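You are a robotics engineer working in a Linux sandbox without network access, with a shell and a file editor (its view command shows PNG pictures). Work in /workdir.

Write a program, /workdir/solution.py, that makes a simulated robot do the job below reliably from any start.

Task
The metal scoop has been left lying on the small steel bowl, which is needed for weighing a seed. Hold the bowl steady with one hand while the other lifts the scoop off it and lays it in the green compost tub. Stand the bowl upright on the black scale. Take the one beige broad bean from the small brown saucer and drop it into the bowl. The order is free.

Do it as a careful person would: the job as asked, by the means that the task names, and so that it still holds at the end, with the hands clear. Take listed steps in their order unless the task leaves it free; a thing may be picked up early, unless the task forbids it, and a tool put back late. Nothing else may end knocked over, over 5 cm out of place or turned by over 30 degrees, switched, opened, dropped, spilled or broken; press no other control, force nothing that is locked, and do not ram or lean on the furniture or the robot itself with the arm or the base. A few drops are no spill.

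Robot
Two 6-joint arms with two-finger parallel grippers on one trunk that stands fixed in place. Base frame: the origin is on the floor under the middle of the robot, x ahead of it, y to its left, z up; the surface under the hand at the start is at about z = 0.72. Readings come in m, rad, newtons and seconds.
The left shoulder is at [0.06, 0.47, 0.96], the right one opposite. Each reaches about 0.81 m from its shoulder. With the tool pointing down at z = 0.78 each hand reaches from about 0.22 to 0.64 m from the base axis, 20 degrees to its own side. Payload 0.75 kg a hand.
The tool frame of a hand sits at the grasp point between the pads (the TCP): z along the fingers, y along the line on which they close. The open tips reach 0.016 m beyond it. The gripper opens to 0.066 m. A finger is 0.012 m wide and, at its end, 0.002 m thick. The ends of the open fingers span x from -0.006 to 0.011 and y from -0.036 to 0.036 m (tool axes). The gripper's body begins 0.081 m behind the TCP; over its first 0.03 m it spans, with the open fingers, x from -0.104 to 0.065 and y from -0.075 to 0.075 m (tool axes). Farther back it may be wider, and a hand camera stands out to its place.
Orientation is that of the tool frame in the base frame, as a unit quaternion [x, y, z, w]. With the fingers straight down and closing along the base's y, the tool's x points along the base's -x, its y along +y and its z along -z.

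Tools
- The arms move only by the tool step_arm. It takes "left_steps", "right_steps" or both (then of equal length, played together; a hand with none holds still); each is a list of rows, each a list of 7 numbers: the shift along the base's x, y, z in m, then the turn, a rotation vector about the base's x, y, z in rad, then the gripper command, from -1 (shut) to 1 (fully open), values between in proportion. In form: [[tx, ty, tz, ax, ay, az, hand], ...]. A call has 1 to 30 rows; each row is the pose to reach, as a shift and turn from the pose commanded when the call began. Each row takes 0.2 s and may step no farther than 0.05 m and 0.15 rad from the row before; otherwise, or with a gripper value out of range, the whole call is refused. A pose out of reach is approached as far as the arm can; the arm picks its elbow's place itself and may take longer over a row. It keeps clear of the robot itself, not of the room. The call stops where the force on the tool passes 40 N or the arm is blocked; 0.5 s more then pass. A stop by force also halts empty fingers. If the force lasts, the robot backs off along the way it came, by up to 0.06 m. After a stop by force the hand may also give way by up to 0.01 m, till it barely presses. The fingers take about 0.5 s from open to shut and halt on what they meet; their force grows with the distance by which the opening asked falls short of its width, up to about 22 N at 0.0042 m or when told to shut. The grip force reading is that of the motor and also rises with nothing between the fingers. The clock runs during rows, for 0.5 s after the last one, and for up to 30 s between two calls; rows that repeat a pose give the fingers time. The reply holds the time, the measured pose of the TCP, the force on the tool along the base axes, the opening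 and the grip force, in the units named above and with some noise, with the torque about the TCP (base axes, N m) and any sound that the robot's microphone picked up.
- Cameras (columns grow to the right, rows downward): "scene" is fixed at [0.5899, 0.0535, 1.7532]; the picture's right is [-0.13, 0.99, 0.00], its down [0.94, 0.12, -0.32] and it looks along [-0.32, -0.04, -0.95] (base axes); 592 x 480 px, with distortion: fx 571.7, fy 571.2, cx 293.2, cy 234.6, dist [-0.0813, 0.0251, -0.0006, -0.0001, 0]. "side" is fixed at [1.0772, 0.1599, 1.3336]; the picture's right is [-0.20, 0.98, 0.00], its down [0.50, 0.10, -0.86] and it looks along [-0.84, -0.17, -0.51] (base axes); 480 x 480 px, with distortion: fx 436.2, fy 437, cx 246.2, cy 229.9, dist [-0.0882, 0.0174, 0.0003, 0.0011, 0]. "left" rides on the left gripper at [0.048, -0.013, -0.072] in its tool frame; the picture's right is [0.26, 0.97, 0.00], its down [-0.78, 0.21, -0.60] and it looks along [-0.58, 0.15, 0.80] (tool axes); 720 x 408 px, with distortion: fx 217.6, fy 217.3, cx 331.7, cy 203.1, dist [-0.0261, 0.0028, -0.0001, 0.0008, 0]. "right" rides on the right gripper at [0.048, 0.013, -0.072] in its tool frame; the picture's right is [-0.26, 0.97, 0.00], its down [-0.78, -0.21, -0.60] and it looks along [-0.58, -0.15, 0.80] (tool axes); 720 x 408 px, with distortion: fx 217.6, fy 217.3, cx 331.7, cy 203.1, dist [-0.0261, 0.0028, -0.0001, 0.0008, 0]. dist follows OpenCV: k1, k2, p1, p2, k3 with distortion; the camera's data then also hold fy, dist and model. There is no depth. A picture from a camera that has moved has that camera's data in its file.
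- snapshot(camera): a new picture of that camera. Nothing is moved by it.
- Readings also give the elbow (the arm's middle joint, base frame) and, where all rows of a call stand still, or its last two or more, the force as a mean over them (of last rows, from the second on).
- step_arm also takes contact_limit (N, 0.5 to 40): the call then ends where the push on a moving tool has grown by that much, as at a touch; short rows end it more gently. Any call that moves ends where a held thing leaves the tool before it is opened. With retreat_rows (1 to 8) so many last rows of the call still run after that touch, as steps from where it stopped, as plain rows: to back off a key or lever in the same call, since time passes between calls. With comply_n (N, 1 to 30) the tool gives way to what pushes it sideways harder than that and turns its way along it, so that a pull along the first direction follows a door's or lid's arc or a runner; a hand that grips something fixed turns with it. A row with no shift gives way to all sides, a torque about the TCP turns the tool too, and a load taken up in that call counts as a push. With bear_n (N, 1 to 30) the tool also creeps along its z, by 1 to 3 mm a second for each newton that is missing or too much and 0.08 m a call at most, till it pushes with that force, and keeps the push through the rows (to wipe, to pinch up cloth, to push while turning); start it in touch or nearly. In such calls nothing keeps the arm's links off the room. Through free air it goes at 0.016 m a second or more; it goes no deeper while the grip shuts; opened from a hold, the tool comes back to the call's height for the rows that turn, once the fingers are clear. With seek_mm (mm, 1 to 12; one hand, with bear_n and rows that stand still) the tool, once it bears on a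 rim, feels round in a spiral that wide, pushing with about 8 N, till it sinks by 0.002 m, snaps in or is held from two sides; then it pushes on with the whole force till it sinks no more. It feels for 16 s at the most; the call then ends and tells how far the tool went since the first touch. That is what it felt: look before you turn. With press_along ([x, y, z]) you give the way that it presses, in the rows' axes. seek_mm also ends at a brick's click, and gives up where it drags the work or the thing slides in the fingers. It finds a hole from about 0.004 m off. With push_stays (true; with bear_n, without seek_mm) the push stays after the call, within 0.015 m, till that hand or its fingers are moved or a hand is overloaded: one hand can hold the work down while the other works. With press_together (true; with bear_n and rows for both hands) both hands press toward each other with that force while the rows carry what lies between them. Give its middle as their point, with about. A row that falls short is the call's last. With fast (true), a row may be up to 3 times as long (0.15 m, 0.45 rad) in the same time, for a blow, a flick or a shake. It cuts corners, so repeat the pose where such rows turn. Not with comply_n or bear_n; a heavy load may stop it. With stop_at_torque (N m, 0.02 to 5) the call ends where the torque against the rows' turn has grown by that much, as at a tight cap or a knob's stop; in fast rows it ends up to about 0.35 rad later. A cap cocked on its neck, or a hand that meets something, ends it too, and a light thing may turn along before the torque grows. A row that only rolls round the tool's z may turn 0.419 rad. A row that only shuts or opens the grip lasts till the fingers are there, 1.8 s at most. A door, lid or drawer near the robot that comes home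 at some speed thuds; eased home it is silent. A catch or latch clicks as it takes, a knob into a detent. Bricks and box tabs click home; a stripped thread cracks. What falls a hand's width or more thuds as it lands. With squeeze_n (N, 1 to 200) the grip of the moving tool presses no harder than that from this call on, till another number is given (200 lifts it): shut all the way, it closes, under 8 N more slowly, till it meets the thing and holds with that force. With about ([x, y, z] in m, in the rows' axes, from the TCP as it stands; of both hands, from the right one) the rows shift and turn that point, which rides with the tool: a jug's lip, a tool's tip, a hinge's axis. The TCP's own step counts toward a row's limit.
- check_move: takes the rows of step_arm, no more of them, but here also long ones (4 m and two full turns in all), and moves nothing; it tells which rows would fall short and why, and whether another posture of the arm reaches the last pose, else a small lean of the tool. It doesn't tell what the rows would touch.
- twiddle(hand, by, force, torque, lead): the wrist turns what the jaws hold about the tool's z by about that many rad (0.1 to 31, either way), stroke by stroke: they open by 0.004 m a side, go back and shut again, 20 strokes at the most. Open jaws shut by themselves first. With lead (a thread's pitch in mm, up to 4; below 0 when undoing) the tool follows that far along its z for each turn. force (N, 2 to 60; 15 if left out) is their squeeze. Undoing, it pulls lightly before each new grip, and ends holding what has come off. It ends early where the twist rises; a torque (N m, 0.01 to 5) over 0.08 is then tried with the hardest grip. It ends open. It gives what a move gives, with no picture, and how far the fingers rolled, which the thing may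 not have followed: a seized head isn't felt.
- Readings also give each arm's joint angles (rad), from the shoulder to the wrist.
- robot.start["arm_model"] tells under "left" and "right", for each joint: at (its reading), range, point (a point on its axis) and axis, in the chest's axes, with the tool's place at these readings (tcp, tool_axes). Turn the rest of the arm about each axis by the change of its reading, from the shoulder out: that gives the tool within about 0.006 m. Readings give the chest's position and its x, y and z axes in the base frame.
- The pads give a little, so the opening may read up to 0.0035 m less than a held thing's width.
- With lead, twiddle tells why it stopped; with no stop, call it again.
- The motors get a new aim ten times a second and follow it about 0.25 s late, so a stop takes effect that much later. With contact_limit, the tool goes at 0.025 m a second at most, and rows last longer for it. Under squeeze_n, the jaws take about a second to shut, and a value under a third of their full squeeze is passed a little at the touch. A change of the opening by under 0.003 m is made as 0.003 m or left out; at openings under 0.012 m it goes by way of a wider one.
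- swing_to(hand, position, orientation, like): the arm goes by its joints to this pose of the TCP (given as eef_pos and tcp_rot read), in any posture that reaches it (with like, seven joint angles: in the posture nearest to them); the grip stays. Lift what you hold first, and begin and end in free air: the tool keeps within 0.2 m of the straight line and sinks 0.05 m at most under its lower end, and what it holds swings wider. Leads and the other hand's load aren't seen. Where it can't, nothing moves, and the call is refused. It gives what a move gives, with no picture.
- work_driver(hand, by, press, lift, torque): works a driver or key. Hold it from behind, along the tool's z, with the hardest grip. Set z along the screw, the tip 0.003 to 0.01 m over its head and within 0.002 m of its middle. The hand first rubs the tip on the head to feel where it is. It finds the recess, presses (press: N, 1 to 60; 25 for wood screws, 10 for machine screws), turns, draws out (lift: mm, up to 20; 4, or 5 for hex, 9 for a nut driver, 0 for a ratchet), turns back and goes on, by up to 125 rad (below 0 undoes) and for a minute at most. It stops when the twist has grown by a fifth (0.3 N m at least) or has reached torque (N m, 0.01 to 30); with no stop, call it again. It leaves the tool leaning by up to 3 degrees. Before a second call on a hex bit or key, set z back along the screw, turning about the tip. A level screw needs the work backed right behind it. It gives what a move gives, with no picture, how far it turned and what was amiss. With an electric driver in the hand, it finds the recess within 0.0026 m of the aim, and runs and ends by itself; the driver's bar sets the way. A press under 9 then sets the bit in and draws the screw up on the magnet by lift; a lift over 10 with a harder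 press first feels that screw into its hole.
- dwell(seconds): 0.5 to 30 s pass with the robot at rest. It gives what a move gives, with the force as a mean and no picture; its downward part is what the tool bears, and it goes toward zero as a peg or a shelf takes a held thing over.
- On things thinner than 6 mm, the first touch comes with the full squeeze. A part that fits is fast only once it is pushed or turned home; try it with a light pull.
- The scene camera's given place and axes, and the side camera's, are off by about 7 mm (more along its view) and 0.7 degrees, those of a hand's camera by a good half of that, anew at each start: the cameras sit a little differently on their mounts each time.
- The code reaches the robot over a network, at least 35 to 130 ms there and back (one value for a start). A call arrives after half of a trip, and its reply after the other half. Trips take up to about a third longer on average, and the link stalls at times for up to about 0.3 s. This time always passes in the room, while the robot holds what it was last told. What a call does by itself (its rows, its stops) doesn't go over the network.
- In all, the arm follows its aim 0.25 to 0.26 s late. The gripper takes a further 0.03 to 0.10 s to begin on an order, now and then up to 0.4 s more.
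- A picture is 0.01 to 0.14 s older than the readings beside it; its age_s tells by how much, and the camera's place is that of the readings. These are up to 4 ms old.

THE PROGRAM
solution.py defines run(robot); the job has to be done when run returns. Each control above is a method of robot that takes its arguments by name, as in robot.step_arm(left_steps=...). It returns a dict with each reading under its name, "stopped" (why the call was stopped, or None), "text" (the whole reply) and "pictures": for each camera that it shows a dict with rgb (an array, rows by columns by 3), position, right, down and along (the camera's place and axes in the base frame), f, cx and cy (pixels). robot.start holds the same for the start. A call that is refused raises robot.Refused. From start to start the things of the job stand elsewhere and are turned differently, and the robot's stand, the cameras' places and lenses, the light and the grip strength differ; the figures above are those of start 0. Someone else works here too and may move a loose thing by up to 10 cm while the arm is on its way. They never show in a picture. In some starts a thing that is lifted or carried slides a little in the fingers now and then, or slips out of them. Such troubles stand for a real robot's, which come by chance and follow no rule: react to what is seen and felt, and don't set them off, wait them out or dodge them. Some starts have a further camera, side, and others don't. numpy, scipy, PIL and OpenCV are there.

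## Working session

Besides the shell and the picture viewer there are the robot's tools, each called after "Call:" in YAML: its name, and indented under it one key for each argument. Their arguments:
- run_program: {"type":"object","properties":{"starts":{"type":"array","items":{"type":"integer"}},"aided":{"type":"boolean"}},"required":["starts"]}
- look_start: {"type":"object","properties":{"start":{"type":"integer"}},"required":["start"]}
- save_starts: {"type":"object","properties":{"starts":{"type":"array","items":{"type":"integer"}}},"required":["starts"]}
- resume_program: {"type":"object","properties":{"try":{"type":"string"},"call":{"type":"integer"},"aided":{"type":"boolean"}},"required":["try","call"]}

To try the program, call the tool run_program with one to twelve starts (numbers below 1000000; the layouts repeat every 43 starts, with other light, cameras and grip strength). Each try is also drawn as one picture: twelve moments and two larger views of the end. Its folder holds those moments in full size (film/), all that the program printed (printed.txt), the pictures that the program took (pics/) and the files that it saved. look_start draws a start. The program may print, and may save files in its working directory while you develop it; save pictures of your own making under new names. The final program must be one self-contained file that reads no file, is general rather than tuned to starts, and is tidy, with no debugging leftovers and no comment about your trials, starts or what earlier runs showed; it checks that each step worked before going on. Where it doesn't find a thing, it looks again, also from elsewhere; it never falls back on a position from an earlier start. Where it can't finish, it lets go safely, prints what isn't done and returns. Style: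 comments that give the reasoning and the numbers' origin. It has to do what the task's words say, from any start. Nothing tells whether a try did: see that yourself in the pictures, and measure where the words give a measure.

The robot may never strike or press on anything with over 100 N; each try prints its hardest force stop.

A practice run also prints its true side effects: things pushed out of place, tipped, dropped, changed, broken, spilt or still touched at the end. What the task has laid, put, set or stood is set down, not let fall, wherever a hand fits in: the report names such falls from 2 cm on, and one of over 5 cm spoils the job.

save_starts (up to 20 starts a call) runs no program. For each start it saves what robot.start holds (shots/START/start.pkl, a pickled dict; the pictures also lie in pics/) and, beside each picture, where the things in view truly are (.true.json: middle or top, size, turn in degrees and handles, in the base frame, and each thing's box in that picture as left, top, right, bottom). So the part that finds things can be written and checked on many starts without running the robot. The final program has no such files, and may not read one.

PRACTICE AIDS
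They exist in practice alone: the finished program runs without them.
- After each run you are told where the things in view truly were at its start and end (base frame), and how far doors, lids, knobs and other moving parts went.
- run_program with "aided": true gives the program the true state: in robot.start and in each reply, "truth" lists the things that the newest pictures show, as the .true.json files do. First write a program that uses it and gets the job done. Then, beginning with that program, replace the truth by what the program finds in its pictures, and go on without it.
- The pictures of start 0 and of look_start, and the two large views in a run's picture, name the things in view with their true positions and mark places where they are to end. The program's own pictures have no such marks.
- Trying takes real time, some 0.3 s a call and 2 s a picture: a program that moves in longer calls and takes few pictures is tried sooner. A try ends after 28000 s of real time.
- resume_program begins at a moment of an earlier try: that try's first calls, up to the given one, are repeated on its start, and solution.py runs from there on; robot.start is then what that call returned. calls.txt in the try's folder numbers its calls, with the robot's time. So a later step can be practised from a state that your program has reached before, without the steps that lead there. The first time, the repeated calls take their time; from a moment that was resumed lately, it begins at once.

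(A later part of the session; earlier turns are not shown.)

```bash
cd /workdir && cat src/c_shapes.py src/d_view.py
```

```text
# ---------------------------------------------------------------- shapes

class Shape:
    """A thing as convex parts, the uppermost first; a part is (corner points, colour).

    `colour` is what the thing is first sought by and `top` the height at which that shows
    from above. `period` is the turn after which it looks the same (0: any turn). A `floor`
    is a part that is seen through the last one. `sure` is the least quality of a fit that
    counts: about two thirds of what the true outline gets.
    """

    def __init__(self, name, colour, top, period, sure, parts, floor=None, hollow=False):
        self.name, self.colour, self.top, self.period, self.sure = name, colour, top, period, sure
        self.parts, self.floor, self.hollow = parts + ([floor] if floor else []), floor, hollow
        self.corners = np.vstack([corners for corners, _ in parts])
        self.radius = np.linalg.norm(self.corners[:, :2], axis=1).max()
        self.colours = sorted({colour for _, colour in self.parts})


def oval(a, b, z, count=48):
    t = np.linspace(0, 2 * np.pi, count, endpoint=False)
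    return np.column_stack([a * np.cos(t), b * np.sin(t), np.full(count, z)])


def rounded(length, width, corner, z):
    ring = oval(corner, corner, z, 20) @ about_z(9).T
    return ring + np.sign(ring) * [length / 2 - corner, width / 2 - corner, 0]


def box(xs, ys, zs):
    return np.array([[x, y, z] for x in xs for y in ys for z in zs], float)


def padded(points, margin):
    return (np.asarray(points)[:, None] + unit(box((-1, 1), (-1, 1), (-1, 1))) * margin).reshape(-1, 3)


def trough(stations):
    """The scoop's half-round body, from stations (x, half width, z of the rim)."""
    t = np.linspace(-np.pi / 2, np.pi / 2, 15)
    floors = np.interp([x for x, _, _ in stations], [0.075, 0.11], [-0.0205, -0.0138])
    return np.vstack([np.column_stack([np.full(t.size, x), half * np.sin(t), rim + (floor - rim) * np.cos(t)])
                      for (x, half, rim), floor in zip(stations, floors)])


def rod(stations):
    """A round bar along x, from stations (x, radius, z of its axis)."""
    return np.vstack([oval(r, r, x, 12)[:, [2, 0, 1]] + UP * z for x, r, z in stations])


# The sizes are measured on the things. Each frame stands on the thing's support, but the
# scoop's: that lies at the middle of its length and height, with x toward its mouth.
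BOWL_RADIUS, BOWL_HEIGHT, BOWL_FLOOR, BOWL_SLOPE = 0.0545, 0.046, 0.002, 19.0
SCALE_HEIGHT = 0.018
PAN = np.array([0.018, 0.0, SCALE_HEIGHT])      # the pan's middle, away from the display
ON_PAN = 0.025                                  # this far from it, the bowl's foot is still 2 cm inside the edge
TUB_HEIGHT, COMPOST = 0.09, 0.022
SAUCER_FLOOR = 0.004

TROUGH = trough([(-0.0202, 0.035, 0.0144), (0.015, 0.0369, 0.0153), (0.05, 0.0374, 0.014), (0.075, 0.0362, 0.0087),
                 (0.093, 0.0329, 0.0), (0.104, 0.0208, -0.0095), (0.11, 0.005, -0.0128)])
NECK = rod([(-0.0202, 0.006, 0.0055), (-0.045, 0.006, 0.006)])
HANDLE = rod([(-0.045, 0.006, 0.006), (-0.07, 0.0097, 0.005), (-0.0995, 0.0104, 0.0065),
              (-0.106, 0.0076, 0.007), (-0.109, 0.001, 0.0075)])
# On the bowl the scoop rests with its mouth raised by 9 degrees, rolled by 13 to its left.
ON_BOWL = Place([-0.0095, -0.0023, 0.058], about_z(2) @ turn([0, -np.radians(9), 0]) @ turn([-np.radians(12.7), 0, 0]))
RIM, FLOOR = oval(BOWL_RADIUS, BOWL_RADIUS, BOWL_HEIGHT), oval(0.0385, 0.0385, BOWL_FLOOR)
BEAN_BODY = np.vstack([oval(0.012 * r, 0.0075 * r, z, 24) for r, z in ((0.6, 0.0007), (1, 0.0035), (0.6, 0.0063))])

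SCOOP = Shape("scoop", "grey", 0.006, 360, 0.38, [(part, "grey") for part in (TROUGH, HANDLE, NECK)])
STACK = Shape("bowl with the scoop", "grey", 0.064, 360, 0.385,
              [(ON_BOWL.of(part), "grey") for part in (TROUGH, HANDLE, NECK)] + [(RIM, "grey")])
BOWL = Shape("bowl", "grey", BOWL_HEIGHT, 0, 0.42, [(RIM, "grey")], floor=(FLOOR, "light"))
SCALE = Shape("scale", "grey", SCALE_HEIGHT, 360, 0.55,
              [(box((-0.1, -0.074), (-0.031, 0.031), (SCALE_HEIGHT,)), "light"),
               (np.vstack([rounded(0.22, 0.17, 0.018, z) for z in (0.004, SCALE_HEIGHT)]), "grey")])
TUB = Shape("tub", "green", TUB_HEIGHT, 180, 0.55,
            [(np.vstack([rounded(0.244, 0.184, 0.02, TUB_HEIGHT), rounded(0.244, 0.184, 0.02, 0.083),
                         rounded(0.205, 0.145, 0.015, 0.0)]), "green")], hollow=True)
SAUCER = Shape("saucer", "red", 0.021, 0, 0.48, [(np.vstack([oval(0.0495, 0.0495, 0.02), oval(0.03, 0.03, 0.0)]), "red")])
BEAN = Shape("bean", "beige", 0.0035, 180, 0.38, [(BEAN_BODY, "beige")])
# On the dark compost it is lightness that tells the steel.
LIGHT_SCOOP = Shape("scoop", "light", 0.006, 360, 0.55, [(part, "light") for part in (TROUGH, HANDLE, NECK)])
# Steel on the black scale hardly differs in colour, but the bowl's floor mirrors the roof light.
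BOWL_ON_SCALE = Shape("bowl", "light", BOWL_FLOOR, 0, 0.45, [(RIM, "light")], floor=(FLOOR, "light"))

# A finger in the tool's axes, y from its pad outward, measured in the hand cameras'
# pictures: the outline of its end, then its blade and its root as convex parts.
FINGER_END = np.array([[12.2, 10.35, -4], [8.6, 0.2, 16], [-1.7, 0.06, 16], [-15.5, 3.7, -24]]) / 1000
FINGER_PARTS = [np.array([[9, 0, 16], [-2, 0, 16], [19, 5, -39], [19, 25, -39], [16, 21, -25],
                          [-16, 21, -25], [-24, 6, -55], [-24, 25, -55]]) / 1000,
                np.vstack([box((-24, 19), (5, 25), (-39,)), box((28,), (6, 25), (-47, -55)),
                           box((-24, 20), (7, 30), (-70,))]) / 1000]
# The rest of the gripper, within its given bounds: the fingers' rail and what stands across it.
HAND_PARTS = [box((-0.028, 0.028), (-0.075, 0.075), (-0.111, -0.081)), box((-0.104, 0.065), (-0.03, 0.03), (-0.2, -0.081))]


def finger(points, gap, side):
    return (points + [0, gap / 2, 0]) * [1, side, 1]


# ---------------------------------------------------------------- seeing

def ramp(value, low, high):
    return np.clip((value - low) / (high - low), 0.0, 1.0)


def search(score, start, spread, rounds, count):
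    """Climb a rough score: draw many tries and move the cloud to the best eighth."""
    draws = np.random.default_rng(0)
    mean, cloud = np.array(start, float), np.diag(np.square(spread))
    for _ in range(rounds):
        tries = draws.multivariate_normal(mean, cloud, count)
        tries[0] = mean
        best = tries[np.argsort(-score(tries))[:count // 8]] - mean
        mean, cloud = mean + best.mean(0), 0.3 * cloud + 0.7 * best.T @ best / len(best)
    return mean


def silhouette(points, eye):
    """The closed outline of a convex part as seen from `eye`, and the outward normals
    of the planes through the eye and its edges."""
    rays = unit(points - eye)
    mid = unit(rays.max(0) + rays.min(0))
    flat = rays @ tool_frame(mid, np.roll(mid, 1) + [0.3, -0.7, 0.1])
    order = cv2.convexHull((flat[:, :2] / flat[:, 2:].clip(0.02) * 1e4).astype(np.float32), returnPoints=False)
    ring = points[np.append(order, order[0])]
    normals = unit(np.cross(ring[:-1] - eye, ring[1:] - eye))
    return ring, normals * -np.sign(normals @ unit(rays.mean(0)))[:, None]


def behind(normals, rays):
    return (rays @ normals.T < 0).all(-1)


class Sighting(Place):
    """A thing's place as fitted to a picture, with the camera's tip that goes with it.

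    `quality` is how well the outline's visible share, `sight`, fits the picture.
    """

    def __init__(self, p, R, tip, score, quality, sight):
        super().__init__(p, R)
        self.tip, self.score, self.quality, self.sight = tip, score, quality, sight


class View:
    """A picture with its camera, and what each pixel's colour speaks for."""

    def __init__(self, picture):
        self.rgb = picture["rgb"].astype(np.float32)
        self.eye = np.array(picture["position"], float)
        self.axes = Rotation.from_matrix([picture["right"], picture["down"], picture["along"]]).as_matrix()
        self.focus = np.array([picture["f"], picture.get("fy", picture["f"])])
        self.centre = np.array([picture["cx"], picture["cy"]])
        self.bend = picture.get("dist", [0.0, 0.0])[:2]     # the other terms make under 0.5 px
        self.seen = np.ones(self.rgb.shape[:2], np.float32)
        # The point about which the camera may be tipped, by how much it is thought to be
        # (rad, about x and y), and how far that and its height may be off.
        self.pivot, self.tip, self.tip_doubt, self.height_doubt = self.eye, np.zeros(2), 0.002, 0.012
        self.colours = self.classify()
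        self.blurred = {}

    def classify(self):
        """Grey, green, red and beige from 0 to 1, and lightness, judged against the bench's wood.

        The wood fills much of any picture and takes the same colour cast as the rest.
        In logarithms of colour ratios, steel is 0.3 or more bluer than it, the tub 0.2
        greener and the saucer 0.35 redder.
        """
        rgb = cv2.GaussianBlur(self.rgb, (0, 0), 0.7)
        r, g, b = np.log(rgb + 15).transpose(2, 0, 1)
        blue, green = b - r, g - r
        wood = (rgb[..., 0] > 90) & (rgb[..., 0] < 245) & (blue < -0.2) & (green < -0.03) & (green > 0.6 * blue)
        tone = [np.median(v[wood]) for v in (blue, green, g)] if wood.mean() > 0.01 else [-0.45, -0.19, 5.0]
        blue, green, light = blue - tone[0], green - tone[1], g - tone[2]
        # Where red is burnt out, wood looks pale and the saucer shows only by its lack of green.
        burnt = ramp(rgb[..., 0], 238, 252) * ramp(rgb[..., 0] - rgb[..., 2], 3, 15)
        leafy = ramp(green - 0.45 * blue, 0.08, 0.18) * (1 - burnt)
        red = np.maximum(ramp(-green, 0.15, 0.35) * ramp(0.45 * blue - green, 0.08, 0.2),
                         burnt * ramp(-green, 0.0, 0.12))
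        # Steel that mirrors the bench is brown, but much darker than it.
        grey = np.maximum(ramp(blue, 0.08, 0.3), ramp(-light, 0.65, 1.0)) * (1 - leafy) * (1 - red) * (1 - burnt)
        beige = (1 - red) * ramp(-blue, -0.25, -0.1)
        return {"grey": grey, "green": leafy, "red": red, "beige": beige, "light": 1.5 * light}

    def pixels(self, points):
        local = (points - self.eye) @ self.axes.T
        flat = local[..., :2] / local[..., 2:].clip(1e-4)
        r2 = (flat ** 2).sum(-1, keepdims=True).clip(0, 6)
        return flat * (1 + self.bend[0] * r2 + self.bend[1] * r2 ** 2) * self.focus + self.centre

    def sample(self, image, points):
        at = self.pixels(points).clip(-9, 2000).astype(np.float32)
        return cv2.remap(image, at[..., 0], at[..., 1], cv2.INTER_LINEAR)

    def hide(self, parts):
        """Leave out what lies behind these convex parts (points in the base frame)."""
        height, width = self.seen.shape
        bent = (np.dstack(np.meshgrid(np.arange(0.5, width, 2), np.arange(0.5, height, 2))) - self.centre) / self.focus
        flat = bent
        for _ in range(4):
            r2 = (flat ** 2).sum(-1, keepdims=True)
            flat = bent / (1 + self.bend[0] * r2 + self.bend[1] * r2 ** 2)
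        rays = np.dstack([flat, np.ones(flat.shape[:2])]) @ self.axes
        hidden = np.any([behind(silhouette(part, self.eye)[1], rays) for part in parts], axis=0)
        self.seen *= 1 - cv2.dilate(cv2.resize(hidden.astype(np.float32), (width, height)), np.ones((5, 5)))
        self.blurred = {}

    def layers(self, colours, blur):
        """Red, green, blue, the seen share and the classes of these colours, blurred."""
        key = (*colours, blur)
        if key not in self.blurred:
            stack = np.dstack([self.rgb, self.seen] + [self.colours[colour] for colour in colours])
            self.blurred[key] = cv2.GaussianBlur(stack.astype(np.float32), (0, 0), blur)
        return self.blurred[key]

    def as_seen(self, points, tip):
        """Where points seem to be if the camera is tipped by `tip` about its pivot."""
        return self.pivot + (points - self.pivot) @ turn([*tip, 0]).T

    def probes(self, shape, place, offset):
        """Pairs of points `offset` pixels inside and outside the outline, and each pair's layer."""
        eye = place.inverse().of(self.eye)
        points, normals, channels, covers = [], [], [], []
        for part in shape.parts:
            ring, planes = silhouette(part[0], eye)
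            rays = unit(ring - eye)
            run = np.r_[0, np.cumsum(np.linalg.norm(np.diff(rays, axis=0), axis=1))]
            at = np.arange(0, run[-1], min(shape.radius / np.linalg.norm(eye) / 16, 0.035))
            nearness = np.interp(at, run, 1 / np.linalg.norm(ring - eye, axis=1))
            spots = eye + np.column_stack([np.interp(at, run, rays[:, k]) for k in range(3)]) / nearness[:, None]
            free = np.ones(len(at), bool)
            for cover in covers:
                free &= behind(cover, spots - eye) == (part is shape.floor)
            points.append(spots[free])
            normals.append(planes[np.searchsorted(run, at, "right") - 1][free])
            channels.append(np.full(free.sum(), 4 + shape.colours.index(part[1])))
            covers.append(planes)
        points, normals = np.vstack(points), np.vstack(normals)
        step = normals * np.linalg.norm(points - eye, axis=1, keepdims=True) * offset / self.focus[0]
        return np.vstack([points - step, points + step]), np.concatenate(channels)

    def agreement(self, layers, points, channels):
        """For each probe: how well it fits (up to 1), and how far it is in sight."""
        inner, outer = np.split(self.sample(layers, points), 2, axis=-2)
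        change = inner - outer
        level = (inner[..., :3].sum(-1) + outer[..., :3].sum(-1)) / 6
        contrast = np.linalg.norm(change[..., :3], axis=-1) / (level + 40)
        fit = 0.5 * contrast / (contrast + 0.25) + 0.5 * change[:, np.arange(len(channels)), channels].clip(-1, 1)
        return fit, ramp(np.minimum(inner[..., 3], outer[..., 3]), 0.6, 0.95)

    def refine(self, shape, place, offsets, anchor=None):
        """Fit a shape's outline to the picture, from coarse to fine, starting at `place`.

        Sought are the thing's place and turn and how the camera is tipped. The thing is
        expected at the height of `place`, give or take the camera's doubt, and within about
        2 cm and 5 degrees of `anchor`: that keeps a half-seen outline from sliding along itself.
        """
        state = np.r_[self.as_seen(place.p, self.tip), 0.0, self.tip]
        pixel = np.linalg.norm(place.p - self.eye) / self.focus[0]

        def poses(tries):
            tipped = turn(np.column_stack([tries[:, 4:], np.zeros(len(tries))]))
            level = self.pivot + np.einsum("nji,nj->ni", tipped, tries[:, :3] - self.pivot)
            return level, tipped @ turn(tries[:, 3:4] * UP) @ place.R

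        def score(tries):
            level, axes = poses(tries)
            fit, sight = self.agreement(layers, tries[:, None, :3] + points @ axes.transpose(0, 2, 1), channels)
            doubt = ((level[:, 2] - place.p[2]) / self.height_doubt) ** 2
            doubt += (((tries[:, 4:] - self.tip) / self.tip_doubt) ** 2).sum(1)
            if anchor is not None:
                doubt += (((level - anchor.p)[:, :2] / 0.02) ** 2).sum(1) + (tries[:, 3] / 0.08) ** 2
            # A hidden probe counts as a middling one, so that nothing is gained by hiding.
            return (fit * sight + 0.3 * (1 - sight)).mean(1) - 0.015 * doubt

        for offset in offsets:
            layers = self.layers(shape.colours, 0.5 * offset)
            points, channels = self.probes(shape, Place(state[:3], poses(state[None])[1][0]), offset)
            slack = 1.3 * offset * pixel
            swing = slack / shape.radius
            spread = [slack, slack, min(2 * slack, self.height_doubt), swing if shape.period else 1e-6,
                      *[min(1.5 * swing, self.tip_doubt)] * 2]
            state = search(score, state, spread, 7, 160)
        level, axes = poses(state[None])
        fit, sight = self.agreement(layers, state[None, None, :3] + points @ axes.transpose(0, 2, 1), channels)
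        return Sighting(level[0], turn(state[3] * UP) @ place.R, state[4:], score(state[None])[0],
                        (fit * sight).sum() / (sight.sum() + 1), sight.mean())

    def candidates(self, shape, near, reach, count=3):
        """Likely places within `reach` of `near`: the shape's plan is slid and turned over
        the picture as it would look from straight above."""
        cell = min(0.004, shape.radius / 8)
        half, band = int(shape.radius / cell) + 5, 3
        steps = np.arange(-int(reach / cell) - half, int(reach / cell) + half + 1) * cell
        xs, ys = np.meshgrid(near[0] + steps, near[1] + steps)
        plane = self.as_seen(np.dstack([xs, ys, np.full(xs.shape, near[2] + shape.top)]), self.tip)
        layers = self.sample(self.layers([shape.colour], 1.0), plane)
        plan = ((layers[..., 4] - (0.0 if shape.colour == "light" else 0.5)) * layers[..., 3]).astype(np.float32)
        yaws = np.arange(0, shape.period, np.degrees(2.5 * cell / shape.radius)) if shape.period else [0.0]
        disc = cv2.getStructuringElement(cv2.MORPH_ELLIPSE, (2 * band + 1,) * 2)
        matches = []
        for yaw in yaws:
            body = np.zeros((2 * half + 1,) * 2, np.uint8)
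            for corners, colour in [shape.floor] if shape.top == BOWL_FLOOR else shape.parts:
                spots = (corners @ about_z(yaw).T)[:, :2] / cell + half
                cv2.fillConvexPoly(body, cv2.convexHull(np.round(spots * 8).astype(np.int32)), 1, shift=3)
            around = cv2.dilate(body, disc) - body
            if shape.hollow:
                around += cv2.erode(body, disc, iterations=4)
                body -= cv2.erode(body, disc)
            stencil = body / body.sum() - around / around.sum()
            matches.append(cv2.matchTemplate(plan, stencil.astype(np.float32), cv2.TM_CCORR))
        matches = np.array(matches)
        xs, ys = xs[half:-half, half:-half], ys[half:-half, half:-half]
        matches[:, (np.hypot(xs - near[0], ys - near[1]) > reach) | (xs < FREE_X[0]) | (xs > FREE_X[1])] = -9
        places = []
        for _ in range(count):
            k, i, j = np.unravel_index(matches.argmax(), matches.shape)
            places.append(Place([xs[i, j], ys[i, j], near[2]], about_z(yaws[k])))
            alike = np.abs(wrap(np.array(yaws) - yaws[k], shape.period or 360)) < 25
            matches[alike[:, None, None] & (np.hypot(xs - xs[i, j], ys - ys[i, j]) < 0.4 * shape.radius)] = -9
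        return places

    def best(self, shape, starts, anchor=None):
        """The best fit from these starts. A large outline is also tried from far off."""
        size = shape.radius * self.focus[0] / np.linalg.norm(starts[0].p - self.eye)
        ladders = [(12.0, 6.0, 3.0, 1.5), (6.0, 3.0, 1.5)] if size > 60 else [(3.0, 1.5)] if size > 12 else [(1.5, 1.0)]
        fits = [self.refine(shape, start, offsets, anchor) for start in starts for offsets in ladders]
        return max(fits, key=lambda fit: fit.score)

    def find(self, shape, guess, reach):
        """The best place for a shape within `reach` of a guess, at the guess's height."""
        starts = self.candidates(shape, guess.p, reach)
        tilt = about_z(-guess.yaw) @ guess.R
        return self.best(shape, [Place(start.p, start.R @ tilt) for start in starts] + [guess, Place(starts[0].p, guess.R)])

    def track(self, shape, last):
        """The place of a thing that was seen before: near there, unless it fits clearly better elsewhere."""
        near = self.best(shape, [last], last)
        other = self.best(shape, self.candidates(shape, last.p, 0.13, 2))
        return other if other.score > near.score + 0.03 else near

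    def tilted(self, shape, starts, height_doubt, anchor=None):
        """The best fit for a thing that need not lie level: here the tip is the thing's, not the camera's."""
        self.pivot, self.tip, self.tip_doubt, self.height_doubt = starts[0].p, np.zeros(2), 0.15, height_doubt
        found = self.best(shape, starts, anchor)
        found.p, found.R = self.as_seen(found.p, found.tip), turn([*found.tip, 0]) @ found.R
        return found

    def settle(self, sighting, height_doubt):
        """Take this picture's tip as known from a larger thing in it, and its heights nearly so."""
        self.tip, self.tip_doubt, self.height_doubt = sighting.tip, 0.002, height_doubt
```

```bash
cd /workdir && cat src/e_hand.py
```

```text
# ---------------------------------------------------------------- a hand with its camera

LOOKING = leaning(0, 0, 180)    # straight down with the camera behind, so that it looks ahead
REACH = 0.575                   # shoulder to wrist, 3 cm short of a straight arm: there the force reading runs away
EMPTY = 0.0004                  # shut on nothing the gap reads 0, on sheet steel 0.8 mm or more
CLEAR = 0.89                    # with the TCP this high, the hand passes over tub and crates


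class Hand(Arm):
    """An arm with the camera on its gripper.

    The hand truly lies up to 2 cm and 6 degrees off its reading, and the camera some
    millimetres off its given place. So the camera's place is found from the fingertips in
    its pictures, and the hand is only ever aimed by what its own camera has seen nearby.
    """

    def __init__(self, robot, side):
        super().__init__(robot, side)
        self.sign = 1 if side == "left" else -1
        self.shift, self.records = np.zeros(3), []      # the camera's error, in the tool's axes
        self.tip = np.zeros(2)                          # how far the reading is tipped (rad)
        self.load, self.hold = None, None               # the held shape and its place in the hand
        self.taken = None                               # the pose in which it was taken
        self.calibrate(robot.start["pictures"][side])

    def calibrate(self, picture):
        """Fit the camera's place to the outline of the fingers' ends in the last pictures.

        The black fingers show only against the bench, so several backgrounds are needed.
        """
        view = View(picture)
        view.eye, view.axes = self.pose.inverse().of(view.eye), view.axes @ self.pose.R
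        spots, normals = [], []
        for side in (1, -1):
            corners = finger(FINGER_END, self.gap, side)
            for a, b, count in zip(corners, corners[1:], (10, 6, 12)):
                spots.append(a + (b - a) * np.linspace(0.12, 0.88, count)[:, None])
                normals.append(side * np.cross(unit(spots[-1] - view.eye), unit(b - a)))
        spots = np.vstack(spots)
        pixel = unit(np.vstack(normals)) * np.linalg.norm(spots - view.eye, axis=1, keepdims=True) / view.focus[0]
        self.records = self.records[-7:] + [(view, spots, pixel)]

        def score(shifts):
            total = 0.0
            for (view, spots, pixel), grey in zip(self.records, greys):
                inside, outside = (view.sample(grey, spots + way * offset * pixel - shifts[:, None]) for way in (-1, 1))
                total = total + np.tanh((outside - inside) / (inside + outside + 30) * 3).mean(1)
            return total / len(greys)

        self.shift = np.zeros(3)
        for offset, spread, count in ((8.0, 0.007, 600), (3.0, 0.002, 200), (1.2, 0.0007, 120)):
            greys = [cv2.GaussianBlur(view.rgb.mean(2), (0, 0), 0.55 * offset) for view, _, _ in self.records]
            self.shift = search(score, self.shift, [spread] * 3, 6, count)
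        CALIB(self, score)

    def fingers(self):
        return [self.pose.of(finger(part, self.gap, side)) for part in FINGER_PARTS for side in (1, -1)]

    def carried(self):
        return [padded((self.pose @ self.hold).of(corners), 0.004) for corners, _ in self.load.parts] if self.load else []

    def bulk(self):
        """Convex parts that enclose the whole arm, as others see it; its links are 8 cm thick."""
        wrist = self.pose.back(0.2).p
        links = [padded([wrist, self.elbow], 0.06), padded([self.elbow, self.shoulder], 0.06)]
        return self.fingers() + [padded(self.pose.of(part), 0.01) for part in HAND_PARTS] + links + self.carried()

    def look(self, past_load=True):
        """A new picture, with the fingers and, if need be, the load left out."""
        picture = self.robot.snapshot(camera=self.side)["pictures"][self.side]
        if self.gap > 0.012 and not self.load:
            self.calibrate(picture)
        view = View(picture)
        view.eye = view.eye + self.pose.R @ self.shift
        view.pivot, view.tip, view.tip_doubt = self.pose.p, self.tip, 0.06
        view.hide(self.fingers() + (self.carried() if past_load else []))
        LOOK(self, picture, view)
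        return view

    def look_over(self, point):
        """A picture from 30 cm above the bench, with a point in its middle."""
        self.withdraw()
        self.opening = OPEN
        self.go(self.nearest(Place([point[0] - 0.05, point[1], 1.02], LOOKING)), 0.2)
        return self.look()

    def enter(self, pose):
        """Feel along the fingers up to a pose. Returns whether they met something on the way."""
        distance = (pose.p - self.pose.p) @ pose.R[:, 2]
        return self.feel(pose.back(distance), pose.R[:, 2], distance, 0.005, 0.004)

    def take(self, shape, hold, squeeze=200):
        STEP('at ' + shape.name, self)
        self.grip(0, squeeze)
        if self.gap < EMPTY:
            raise Trouble(f"the fingers shut beside the {shape.name}")
        self.load, self.hold, self.taken = shape, hold, self.pose
        STEP('held ' + shape.name, self)

    def check_grip(self):
        if self.gap < EMPTY:
            raise Trouble(f"the {self.load.name} is not between the fingers")

    def check_hold(self):
        """Measure how the load sits in the fingers; it may have slid or swung about them."""
        thought = self.pose @ self.hold
        found = self.look(past_load=False).tilted(self.load, [thought], 0.008, thought)
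        FOUND(self.load, found)
        if found.quality > self.load.sure:
            self.hold = self.pose.inverse() @ found

    def release(self, opening):
        self.check_grip()
        self.load = None
        self.grip(opening)

    def let_go(self):
        """Put a load back where it was taken from, and park."""
        if self.load:
            if np.linalg.norm(self.pose.p - self.taken.p) > 0.015:
                self.carry(self.nearest(self.taken.moved(UP * 0.1)))
                above = self.taken.moved(UP * 0.012)
                self.go(above, 0.06)
                self.lower(above, 0.04)
            self.release(self.gap + 0.017)
        self.park()

    def as_read(self, pose):
        """What the readings are to be when the hand truly has this pose."""
        return Place(pose.p, turn([*self.tip, 0]) @ pose.R)

    def overreach(self, pose):
        return np.linalg.norm(pose.back(0.2).p - self.shoulder) - REACH

    def first_fit(self, postures, grasp, shape):
        """The first of these postures whose pose `grasp(posture)` is in easy reach from 12 cm off."""
        for posture in postures:
            pose = self.as_read(grasp(posture))
            there = self.overreach(pose) < 0 and self.line(pose.back(0.12))
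            path = there and self.line(pose, q=there[-1])
            # A wrist that is straighter than 0.25 rad has to spin for every small step.
            if path and path[-1][4] > 0.25:
                return posture
        raise Trouble(f"the {shape.name} lies out of the {self.side} hand's reach")

    def nearest(self, pose):
        """The pose, drawn toward the shoulder until the arm gets there."""
        inward = unit((self.shoulder - pose.p) * [1, 1, 0])
        for distance in np.arange(0, 0.4, 0.02):
            near = pose.moved(inward * distance)
            if self.overreach(near) < 0.005 and self.line(near):
                return near
        raise Trouble(f"the {self.side} hand does not get near {np.round(pose.p, 2)}")

    def carry(self, pose):
        """Take the load to a pose: up first, then across, and only then turned and down."""
        load, goal = self.pose @ self.hold, pose @ self.hold
        rise = UP * max(goal.p[2] - load.p[2], 0.0)
        across = (goal.p - load.p) * [1, 1, 0]
        if rise[2] > 0.01:
            self.go(self.pose.moved(rise), 0.08)
        if np.linalg.norm(across) > 0.1 and self.line(self.pose.moved(across / 2)):
            self.go(self.pose.moved(across / 2), 0.12)
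            STEP('midway ' + self.load.name, self)
        self.go(pose, 0.1)
        self.check_grip()

    def withdraw(self):
        """Out along the fingers and up, to above everything on the bench."""
        if self.pose.p[2] < CLEAR - 0.01:
            self.go(self.pose.back(0.04), 0.06)
            self.go(self.nearest(self.pose.moved(UP * max(CLEAR - self.pose.p[2], 0.0))))

    def park(self):
        """To the hand's own side, out of the other arm's and the fixed cameras' way."""
        self.withdraw()
        self.opening = OPEN
        rest = Place([0.29, 0.35 * self.sign, 1.05], LOOKING)
        if np.linalg.norm(rest.p - self.pose.p) > 0.03:
            self.go(rest, 0.25)
```

```bash
cd /workdir && cat src/f_job.py
```

```text
# ---------------------------------------------------------------- the job

def pinch(rim, outward, slope, lean, depth):
    """The pose in which the fingertips are `depth` along the fingers beyond a wall's rim."""
    R = astride(outward, slope, lean)
    return Place(rim + R[:, 2] * depth - R @ TIPS, R)


def apart(a, b):
    return np.linalg.norm((a.p - b.p)[:2])


class Job:
    def __init__(self, robot):
        self.robot = robot
        self.left, self.right = Hand(robot, "left"), Hand(robot, "right")
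        self.fixed = [camera for camera in ("scene", "side") if camera in robot.start["pictures"]]
        self.places = {}        # where each thing was last seen or let go, by its name
        self.tub_marks = {}     # where each fixed camera saw the tub at that time
        self.attitude = None    # the left hand's tilt in the tub, with its camera toward x

    # ------------------------------------------------------------ finding things

    def overview(self, camera):
        picture = self.robot.snapshot(camera=camera)["pictures"][camera]
        view = View(picture)
        view.hide(self.left.bulk() + self.right.bulk())
        LOOK(camera, picture, view)
        return view

    def hints(self, hand, shape, height):
        """Places to look at: the last known one, what the fixed cameras show, then all along the bench."""
        if shape.name in self.places:
            yield Place([*self.places[shape.name].p[:2], height], self.places[shape.name].R)
        for camera in self.fixed:
            if not hand.load:
                hand.park()
            found = self.overview(camera).find(shape, Place([0.38, 0.1 * hand.sign, height], np.eye(3)), 0.45)
            FOUND(shape, found)
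            if found.quality > 0.8 * shape.sure:
                yield Place([*found.p[:2], height], found.R)
        if not hand.load:
            for y in (0.1, 0.3, -0.1):
                yield Place([0.38, y * hand.sign, height], np.eye(3))

    def spot(self, hand, shape, view, hint, reach=0.18):
        """A thing's place in a hand's view, noted, or None if it does not show there."""
        found = view.track(shape, hint) if hand.load else view.find(shape, hint, reach)
        FOUND(shape, found)
        if found.quality < shape.sure or found.sight < (0.1 if hand.load else 0.5):
            return None
        hand.tip, self.places[shape.name] = found.tip, found
        return found

    def locate(self, hand, shape, height=BENCH, outlook=None):
        """Find a thing with a hand's camera. Returns that view; a loaded hand looks from `outlook(place)`."""
        for hint in self.hints(hand, shape, height):
            if hand.load:
                hand.carry(hand.nearest(hand.as_read(outlook(hint))))
            view = hand.look() if hand.load else hand.look_over(hint.p)
            if self.spot(hand, shape, view, hint):
                return view
        raise Trouble(f"the {shape.name} is not to be seen")

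    def follow(self, hand, shape, slack):
        """Look at a thing again; it has to lie within `slack` of where it was. Returns the view."""
        view, last = hand.look(), self.places[shape.name]
        found = view.track(shape, last)
        FOUND(shape, found)
        if found.quality > shape.sure:
            hand.tip, self.places[shape.name] = found.tip, found
        if found.quality <= shape.sure or apart(found, last) > slack:
            raise Trouble(f"the {shape.name} is not where it was")
        return view

    def close_in(self, hand, grasp, see, stages, within):
        """Go toward the pose `grasp()` in stages, looking anew at each. Returns that pose.

        The joints have play that the readings do not show, so a sideways step right before
        the thing cannot be trusted. The last stage is therefore approached again until the
        picture shows the fingers in line, `within` so much along the way that they close.
        """
        def stage(distance, slack):
            hand.go(hand.as_read(grasp()).back(distance), max(0.04, 1.2 * distance))
            see(slack)

        # The reading's error changes by up to 4 cm with the posture, but little between stages.
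        for distance, slack in zip(stages, (0.05, 0.025, 0.025)):
            stage(distance, slack)
        for _ in range(4):
            pose = hand.as_read(grasp())
            miss = np.abs(pose.inverse().of(hand.pose.p))
            MISS(miss)
            if miss[1] < within and miss[0] < 0.005:
                return pose
            hand.go(pose.back(stages[-1] + 0.012), 0.04, learn=False)
            stage(stages[-1], 0.025)
        raise Trouble(f"the {hand.side} hand does not get in line")

    # ------------------------------------------------------------ the scoop

    def near_side(self):
        """The level way across the scoop on the bowl that points toward the robot."""
        across = heading(self.places[STACK.name].yaw + 90)
        return across if across[0] < 0 else -across

    def hold_bowl(self, shape):
        """Pinch the rim on the robot's side, where the scoop leaves it free."""
        hand = self.right

        def grasp(lean):
            outward = self.near_side() if shape is STACK else heading(side)
            rim = self.places[shape.name].p + outward * BOWL_RADIUS + UP * BOWL_HEIGHT
            return pinch(rim, outward, BOWL_SLOPE, lean, 0.016)

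        # A lean of 16 degrees keeps 3 cm from the left gripper; more gains reach, less bends the wrist.
        side = 180 if self.places[shape.name].p[0] > 0.34 else 90
        lean = hand.first_fit((16, 24, 32, 38, 8, 0), grasp, shape)
        STEP('to bowl', hand)
        hand.opening = 0.019    # the inner finger has 23 mm between the rim and the scoop
        pose = self.close_in(hand, lambda: grasp(lean), lambda slack: self.follow(hand, shape, slack),
                             (0.12, 0.06, 0.027), 0.003)
        if hand.enter(pose):
            raise Trouble("a fingertip has met the bowl")
        hand.take(BOWL, pose.inverse() @ hand.as_read(self.places[shape.name]))

    def wall_grasp(self, slope):
        """The left hand on the scoop's far wall, leaning toward the mouth as far as its camera lets it."""
        scoop, far = self.places[STACK.name] @ ON_BOWL, -self.near_side()
        rim = scoop.of([0.016, 0.0369 * np.sign(far @ scoop.R[:, 1]), 0.0153])
        return pinch(rim, far, slope, 40, 0.023)

    def draw_bowl(self, shift):
        """Slide the held bowl along the bench, let it settle and grip it anew."""
        hand = self.right
        hand.go(hand.pose.moved(shift + 0.001 * UP), 0.02)
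        self.places[STACK.name] = self.places[STACK.name].moved(shift)
        hand.release(0.012)
        hand.take(BOWL, hand.hold)

    def take_scoop(self):
        """Pinch the scoop on the bowl, which the right hand holds."""
        hand = self.left
        hand.opening = 0.026
        hand.go(hand.nearest(hand.as_read(self.wall_grasp(5)).back(0.13)))
        self.follow(hand, STACK, 0.05)

        def short(slope):
            # At full reach friction alone reads 32 of the 40 N that stop the arm; 12 mm less make it 27.
            return hand.overreach(hand.as_read(self.wall_grasp(slope))) + 0.012

        # Sloping outward keeps the hands apart, but each degree costs 2 mm of reach.
        slope = 8 - np.clip(short(8) / 0.002, 0, 6)
        MISS((slope, short(slope) * 1000))
        if short(slope) > 0.005:
            self.draw_bowl(unit((hand.shoulder - self.right.pose.p) * [1, 1, 0]) * short(slope))
        pose = self.close_in(hand, lambda: self.wall_grasp(slope), lambda slack: self.follow(hand, STACK, slack),
                             (0.075, 0.042), 0.004)
        if hand.enter(pose):
            raise Trouble("a fingertip has met the scoop")
        self.right.rest_a_while()
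        self.right.check_grip()
        # The wall flares by 21 degrees where it is pinched, so the scoop rolls until it lies along the pads.
        rolled = Place(np.zeros(3), turn([np.radians(slope - 21), 0, 0]))
        hand.take(SCOOP, rolled @ pose.inverse() @ hand.as_read(self.places[STACK.name] @ ON_BOWL))
        self.places[SCOOP.name] = hand.pose @ hand.hold
        # In the tub the hand may lean by 29 degrees, or its camera would meet the rim.
        self.attitude = astride(heading(-90), 5, 29)

    def lift_scoop(self):
        """Up off the bowl, then out from under the right gripper, which hangs 9 cm over the scoop."""
        hand = self.left
        for shift, speed in (([0.0, 0.005, 0.04], 0.05), ([0.01, 0.05, 0.075], 0.1), ([0.0, 0.14, 0.09], 0.12)):
            if hand.pose.p[1] < hand.taken.p[1] + shift[1] + 0.015:
                hand.go(hand.taken.moved(shift), speed)
                STEP('scooplift', hand)
        hand.check_grip()

    def see_loose_scoop(self, view, starts, doubt):
        fits = [view.tilted(shape, starts, doubt) for shape in (SCOOP, LIGHT_SCOOP)]
        found = max(fits, key=lambda fit: fit.score)
        FOUND(SCOOP, found)
        if found.quality < SCOOP.sure:
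            raise Trouble("the scoop is not to be seen")
        self.places[SCOOP.name] = found

    def pick_up_scoop(self):
        """Take a scoop that has got away by its neck, where it balances whichever way up it lies."""
        hand = self.left
        last = self.places.get(SCOOP.name, Place([0.38, 0.1, BENCH], np.eye(3)))
        near = np.array([*last.p[:2], BENCH + 0.04])
        view = hand.look_over(near)
        starts = []
        for shape in (SCOOP, LIGHT_SCOOP):
            for plan in view.candidates(shape, near, 0.2, 2):
                # Upright or on its side on the bench, leaning on the tub or the bowl, or across the tub.
                for height, pitch, roll in ((0.02, -6, 0), (0.037, 0, 90), (0.06, -25, 0), (0.06, 25, 0), (0.1, 0, 0)):
                    p = view.eye + (plan.p - view.eye) * (BENCH + height - view.eye[2]) / (plan.p - view.eye)[2]
                    starts.append(Place(p, plan.R @ turn([0, np.radians(pitch), 0]) @ turn([np.radians(roll), 0, 0])))
        self.see_loose_scoop(view, starts, 0.02)
        side = 140 + wrap(self.places[SCOOP.name].yaw - 140, 180)

        def grasp():
            scoop = self.places[SCOOP.name]
            return Place(scoop.of([-0.048, 0, 0.006]), leaning(0, 0, side + wrap(scoop.yaw - side, 180)))

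        hand.opening = 0.045
        pose = self.close_in(hand, grasp, lambda _: self.see_loose_scoop(hand.look(), [self.places[SCOOP.name]], 0.02),
                             (0.14, 0.08, 0.05), 0.005)
        hand.enter(pose)    # the fingertips may well meet what the scoop lies on
        hand.take(SCOOP, hand.pose.inverse() @ self.places[SCOOP.name])
        self.attitude = leaning(0, 0, 0)
        hand.go(hand.pose.moved(UP * 0.03), 0.05)

    def find_tub(self):
        """Find the tub with the left hand, and note where the fixed cameras see it then."""
        view = self.locate(self.left, TUB)
        self.left.park()
        self.tub_marks = {}
        for camera in self.fixed:
            self.tub_marks[camera] = self.tub_from(camera)
        return view

    def tub_from(self, camera):
        view = self.overview(camera)
        view.height_doubt = 0.002
        found = view.track(TUB, self.places[TUB.name])
        FOUND(TUB, found)
        return found if found.quality > 0.9 * TUB.sure and found.sight > 0.25 else None

    def tub_now(self):
        """The tub's place. The held scoop fills the hand's picture, so a fixed camera tells whether it was moved."""
        tub = self.places[TUB.name]
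        for camera in self.fixed:
            now, then = self.tub_from(camera), self.tub_marks.get(camera)
            if now:
                # Fixed and hand cameras differ by 3.5 cm at most, and a fit wavers by 8 mm and 4 degrees.
                then = then if then and apart(then, tub) < 0.035 else tub
                swing = wrap(now.yaw - then.yaw, 180)
                if apart(now, then) > 0.008 or abs(swing) > 4:
                    return Place(tub.p + (now.p - then.p) * [1, 1, 0], about_z(swing) @ tub.R)
                break
        return tub

    def lay_scoop(self):
        hand = self.left

        def over(tub, lowest):
            """The hand's pose with the scoop's plan in the middle of the tub's.

            The scoop is as long as the tub's floor, so it goes in on the diagonal. With the
            camera toward 60 degrees the hand leans neither over the crates nor into its own arm.
            """
            azimuth = min((tub.yaw + a for a in (30, -30, 150, -150)), key=lambda a: abs(wrap(a - 65)))
            R = about_z(azimuth) @ self.attitude
            plan = hand.hold.of(SCOOP.corners) @ R.T @ tub.R
            middle = (plan.max(0) + plan.min(0)) / 2
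            return hand.as_read(Place(tub.of([-middle[0], -middle[1], lowest - plan[:, 2].min()]), R))

        tub = self.tub_now()
        for _ in range(3):
            hand.carry(over(tub, TUB_HEIGHT + 0.03))
            STEP('nearTub', hand)
            aimed, tub = tub, self.tub_now()
            if apart(aimed, tub) < 0.015 and abs(wrap(aimed.yaw - tub.yaw, 180)) < 6:
                break
        else:
            raise Trouble("the tub does not stay where it is")
        hand.go(over(aimed, TUB_HEIGHT + 0.012), 0.05)
        pose = over(aimed, COMPOST + 0.012)
        hand.go(pose, 0.06, learn=False)
        STEP('intub0', hand)
        hand.lower(pose, 0.06)
        STEP('intub', hand)
        self.places[TUB.name], self.tub_marks = tub, {}
        self.places[SCOOP.name] = hand.pose @ hand.hold
        hand.release(0.024)
        STEP('released', hand)

    def scoop_in_tub(self):
        """Whether the scoop lies on the compost, all of it within the rim."""
        view = self.find_tub()
        tub = self.places[TUB.name]
        view.settle(tub, 0.006)
        scoop = view.find(LIGHT_SCOOP, Place(tub.p + UP * (COMPOST + 0.021), turn([0, -np.radians(6), 0])), 0.05)
        FOUND(LIGHT_SCOOP, scoop)
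        plan = np.abs((tub.inverse() @ scoop).of(SCOOP.corners))
        return scoop.quality > LIGHT_SCOOP.sure and (plan[:, :2] < [0.125, 0.095]).all()

    def move_scoop(self):
        if not self.left.load:
            if SCOOP.name in self.places:
                # It has slipped or lies badly: free the way, then see where it is.
                self.right.let_go()
                if self.scoop_in_tub():
                    return
                bowl = self.places[STACK.name]
                covered = self.spot(self.right, STACK, self.right.look_over(bowl.p), bowl, 0.12)
            else:
                covered = self.right.load or self.locate(self.right, STACK)
            if covered:
                if not self.right.load:
                    self.hold_bowl(STACK)
                self.take_scoop()
            else:
                self.right.park()
                self.pick_up_scoop()
        if self.right.load:
            self.lift_scoop()
        self.lay_scoop()
        if not self.scoop_in_tub():
            raise Trouble("the scoop does not lie in the tub")

    # ------------------------------------------------------------ the bowl

    def stand_bowl(self):
        hand = self.right
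        if hand.pose.p[2] < hand.taken.p[2] + 0.02:
            hand.go(hand.pose.moved(UP * 0.04), 0.05)
        hand.check_hold()
        STEP('bowllift', hand)

        def over(scale, height):
            # With the hand at this side of the bowl, its camera looks across the scale.
            side = 130 if scale.p[0] > 0.3 else 90
            turned = about_z(side - azimuth_of(hand.hold.inverse().p))
            return Place(scale.of(PAN + UP * height), turned) @ hand.hold.inverse()

        def outlook(scale):
            # From 5 cm short of the pan the camera sees the display and a corner past the bowl.
            pose = over(scale, 0.035)
            return pose.moved(pose.R[:, 0] * [0.05, 0.05, 0])

        self.locate(hand, SCALE, outlook=outlook)
        hand.go(hand.as_read(over(self.places[SCALE.name], 0.025)), 0.06)
        hand.check_hold()
        self.follow(hand, SCALE, 0.025)
        pose = hand.as_read(over(self.places[SCALE.name], 0.01))
        hand.go(pose, 0.04)
        STEP('overpan', hand)
        hand.lower(pose, 0.03)
        STEP('onscale', hand)
        self.places[BOWL.name] = Place((hand.pose @ hand.hold).p, np.eye(3))
        hand.release(0.018)
        STEP('stood', hand)

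    def bowl_on_scale(self):
        """How far from the pan's middle the bowl stands, or None if it is not upright on the scale; and the view."""
        view = self.locate(self.right, SCALE)
        scale = self.places[SCALE.name]
        pan = Place(scale.of(PAN), np.eye(3))
        view.settle(scale, 0.004)
        bowl = self.spot(self.right, BOWL_ON_SCALE, view, pan, 0.08)
        return bowl and apart(bowl, pan), view

    def move_bowl(self):
        hand = self.right
        if not hand.load:
            off = self.bowl_on_scale()[0]
            if off is not None and off < ON_PAN:
                return
            if off is None:
                self.places.setdefault(BOWL.name, self.places[STACK.name])
                self.locate(hand, BOWL)
            self.hold_bowl(BOWL if off is None else BOWL_ON_SCALE)
        self.stand_bowl()
        off = self.bowl_on_scale()[0]
        if off is None or off > ON_PAN:
            raise Trouble("the bowl does not stand on the scale's pan")

    # ------------------------------------------------------------ the bean

    def bean_in(self, view, shape, floor):
        """The bean's place on the floor of a dish just seen in this view, or None."""
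        dish = self.places[shape.name]
        view.settle(dish, 0.001)
        found = view.find(BEAN, dish.moved(UP * floor), 0.035)
        FOUND(BEAN, found)
        return found if found.quality > BEAN.sure and apart(found, dish) < 0.04 else None

    def take_bean(self, see):
        hand = self.right

        def grasp(skew, lean, tip):
            bean = self.places[BEAN.name]
            side = -90 + (skew or wrap(bean.yaw + 90, 180))
            R = turn(-np.radians(tip) * heading(side)) @ leaning(side + 180, lean, side)
            return Place(bean.p - R @ TIPS, R)

        # Best is a hand straight down, across the bean. Near the robot's deck the gripper
        # has to be skewed and leant away from it, so as to keep 8 mm clear.
        for posture in ((0, 0, 0), (-30, 15, 6), (-45, 20, 6), (-60, 20, 6), (-90, 30, 0)):
            pose = hand.as_read(grasp(*posture)).moved([-0.008, 0, 0])
            if hand.clear_at([pose.back(0.12), pose]):
                break
        else:
            raise Trouble("the bean lies out of reach")
        MISS(posture)
        STEP('to bean', hand)
        hand.opening = 0.028
        pose = self.close_in(hand, lambda: grasp(*posture), see, (0.12, 0.05, 0.02), 0.003).moved(UP * 0.006)
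        hand.go(pose, 0.03, learn=False)
        hand.lower(pose, 0.02)
        STEP('bean0', hand)
        hand.take(BEAN, Place(TIPS, np.diag([1.0, -1.0, -1.0])), 10)
        hand.go(hand.pose.moved(UP * 0.03), 0.05)
        hand.check_grip()
        STEP('beanlift', hand)

    def fetch_bean(self):
        hand = self.right

        def in_saucer(slack):
            bean = self.bean_in(self.follow(hand, SAUCER, slack), SAUCER, SAUCER_FLOOR)
            if not bean:
                raise Trouble("the bean is not to be seen in the saucer")
            self.places[BEAN.name] = bean

        self.locate(hand, SAUCER)
        self.places[BEAN.name] = Place(self.places[SAUCER.name].p + UP * SAUCER_FLOOR, about_z(90))
        self.take_bean(in_saucer)

    def drop_bean(self):
        """Let the bean go from 1 cm over the bowl's floor, so that it cannot bounce out."""
        hand = self.right
        R = leaning(0, 0, -90)

        def over(bowl):
            return Place(bowl.p + UP * (BOWL_FLOOR + 0.014) - R @ TIPS, R)

        self.locate(hand, BOWL_ON_SCALE, BENCH + SCALE_HEIGHT, lambda bowl: over(bowl).back(0.07))
        pose = self.close_in(hand, lambda: over(self.places[BOWL.name]),
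                             lambda slack: self.follow(hand, BOWL_ON_SCALE, slack), (0.045,), 0.005)
        hand.go(pose, 0.04)
        STEP('inbowl', hand)
        hand.release(hand.gap + 0.012)
        hand.go(pose.back(0.08), 0.08)

    def bean_in_bowl(self):
        hand, bowl = self.right, self.places[BOWL.name]
        hand.withdraw()
        hand.go(hand.as_read(Place(bowl.p + UP * 0.12, leaning(0, 0, -90))))
        return self.bean_in(self.follow(hand, BOWL_ON_SCALE, 0.05), BOWL_ON_SCALE, BOWL_FLOOR)

    def move_bean(self):
        if not self.right.load:
            if BEAN.name in self.places and self.bean_in_bowl():
                return
            self.fetch_bean()
        self.drop_bean()
        if not self.bean_in_bowl():
            raise Trouble("the bean does not lie in the bowl")

    # ------------------------------------------------------------ the whole

    def survey(self):
        self.left.park()
        self.right.park()
        self.find_tub()
        self.locate(self.right, SCALE)

    def recover(self):
        """After a mishap: note where a load was lost, and take empty hands out of the way."""
        for hand in (self.left, self.right):
            hand.rest_a_while()
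            if hand.load and hand.gap < EMPTY:
                self.places[hand.load.name] = Place((hand.pose @ hand.hold).p, np.eye(3))
                hand.load = None
            if not hand.load:
                hand.grip(max(hand.opening, 0.019))
                hand.withdraw()

    def attempt(self, step):
        """Try a step up to four times. Returns whether it worked."""
        for count in range(4):
            try:
                if count:
                    self.recover()
                step()
                return True
            except (Trouble, self.robot.Refused) as trouble:
                print(f"{step.__name__}: {trouble}")
                TROUBLE(self, trouble)
        return False

    def do(self):
        steps = [(self.survey, "tub and scale found"), (self.move_scoop, "scoop laid in the tub"),
                 (self.move_bowl, "bowl stood on the scale"), (self.move_bean, "bean dropped into the bowl")]
        while steps and self.attempt(steps[0][0]):
            steps.pop(0)
        for hand in (self.left, self.right):
            self.attempt(hand.let_go)
        print("Not done: " + "; ".join(text for _, text in steps) if steps else "Done.")


def run(robot):
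    job = Job(robot)
    BEGIN(job)
    try:
        job.do()
    finally:
        END(job)
```

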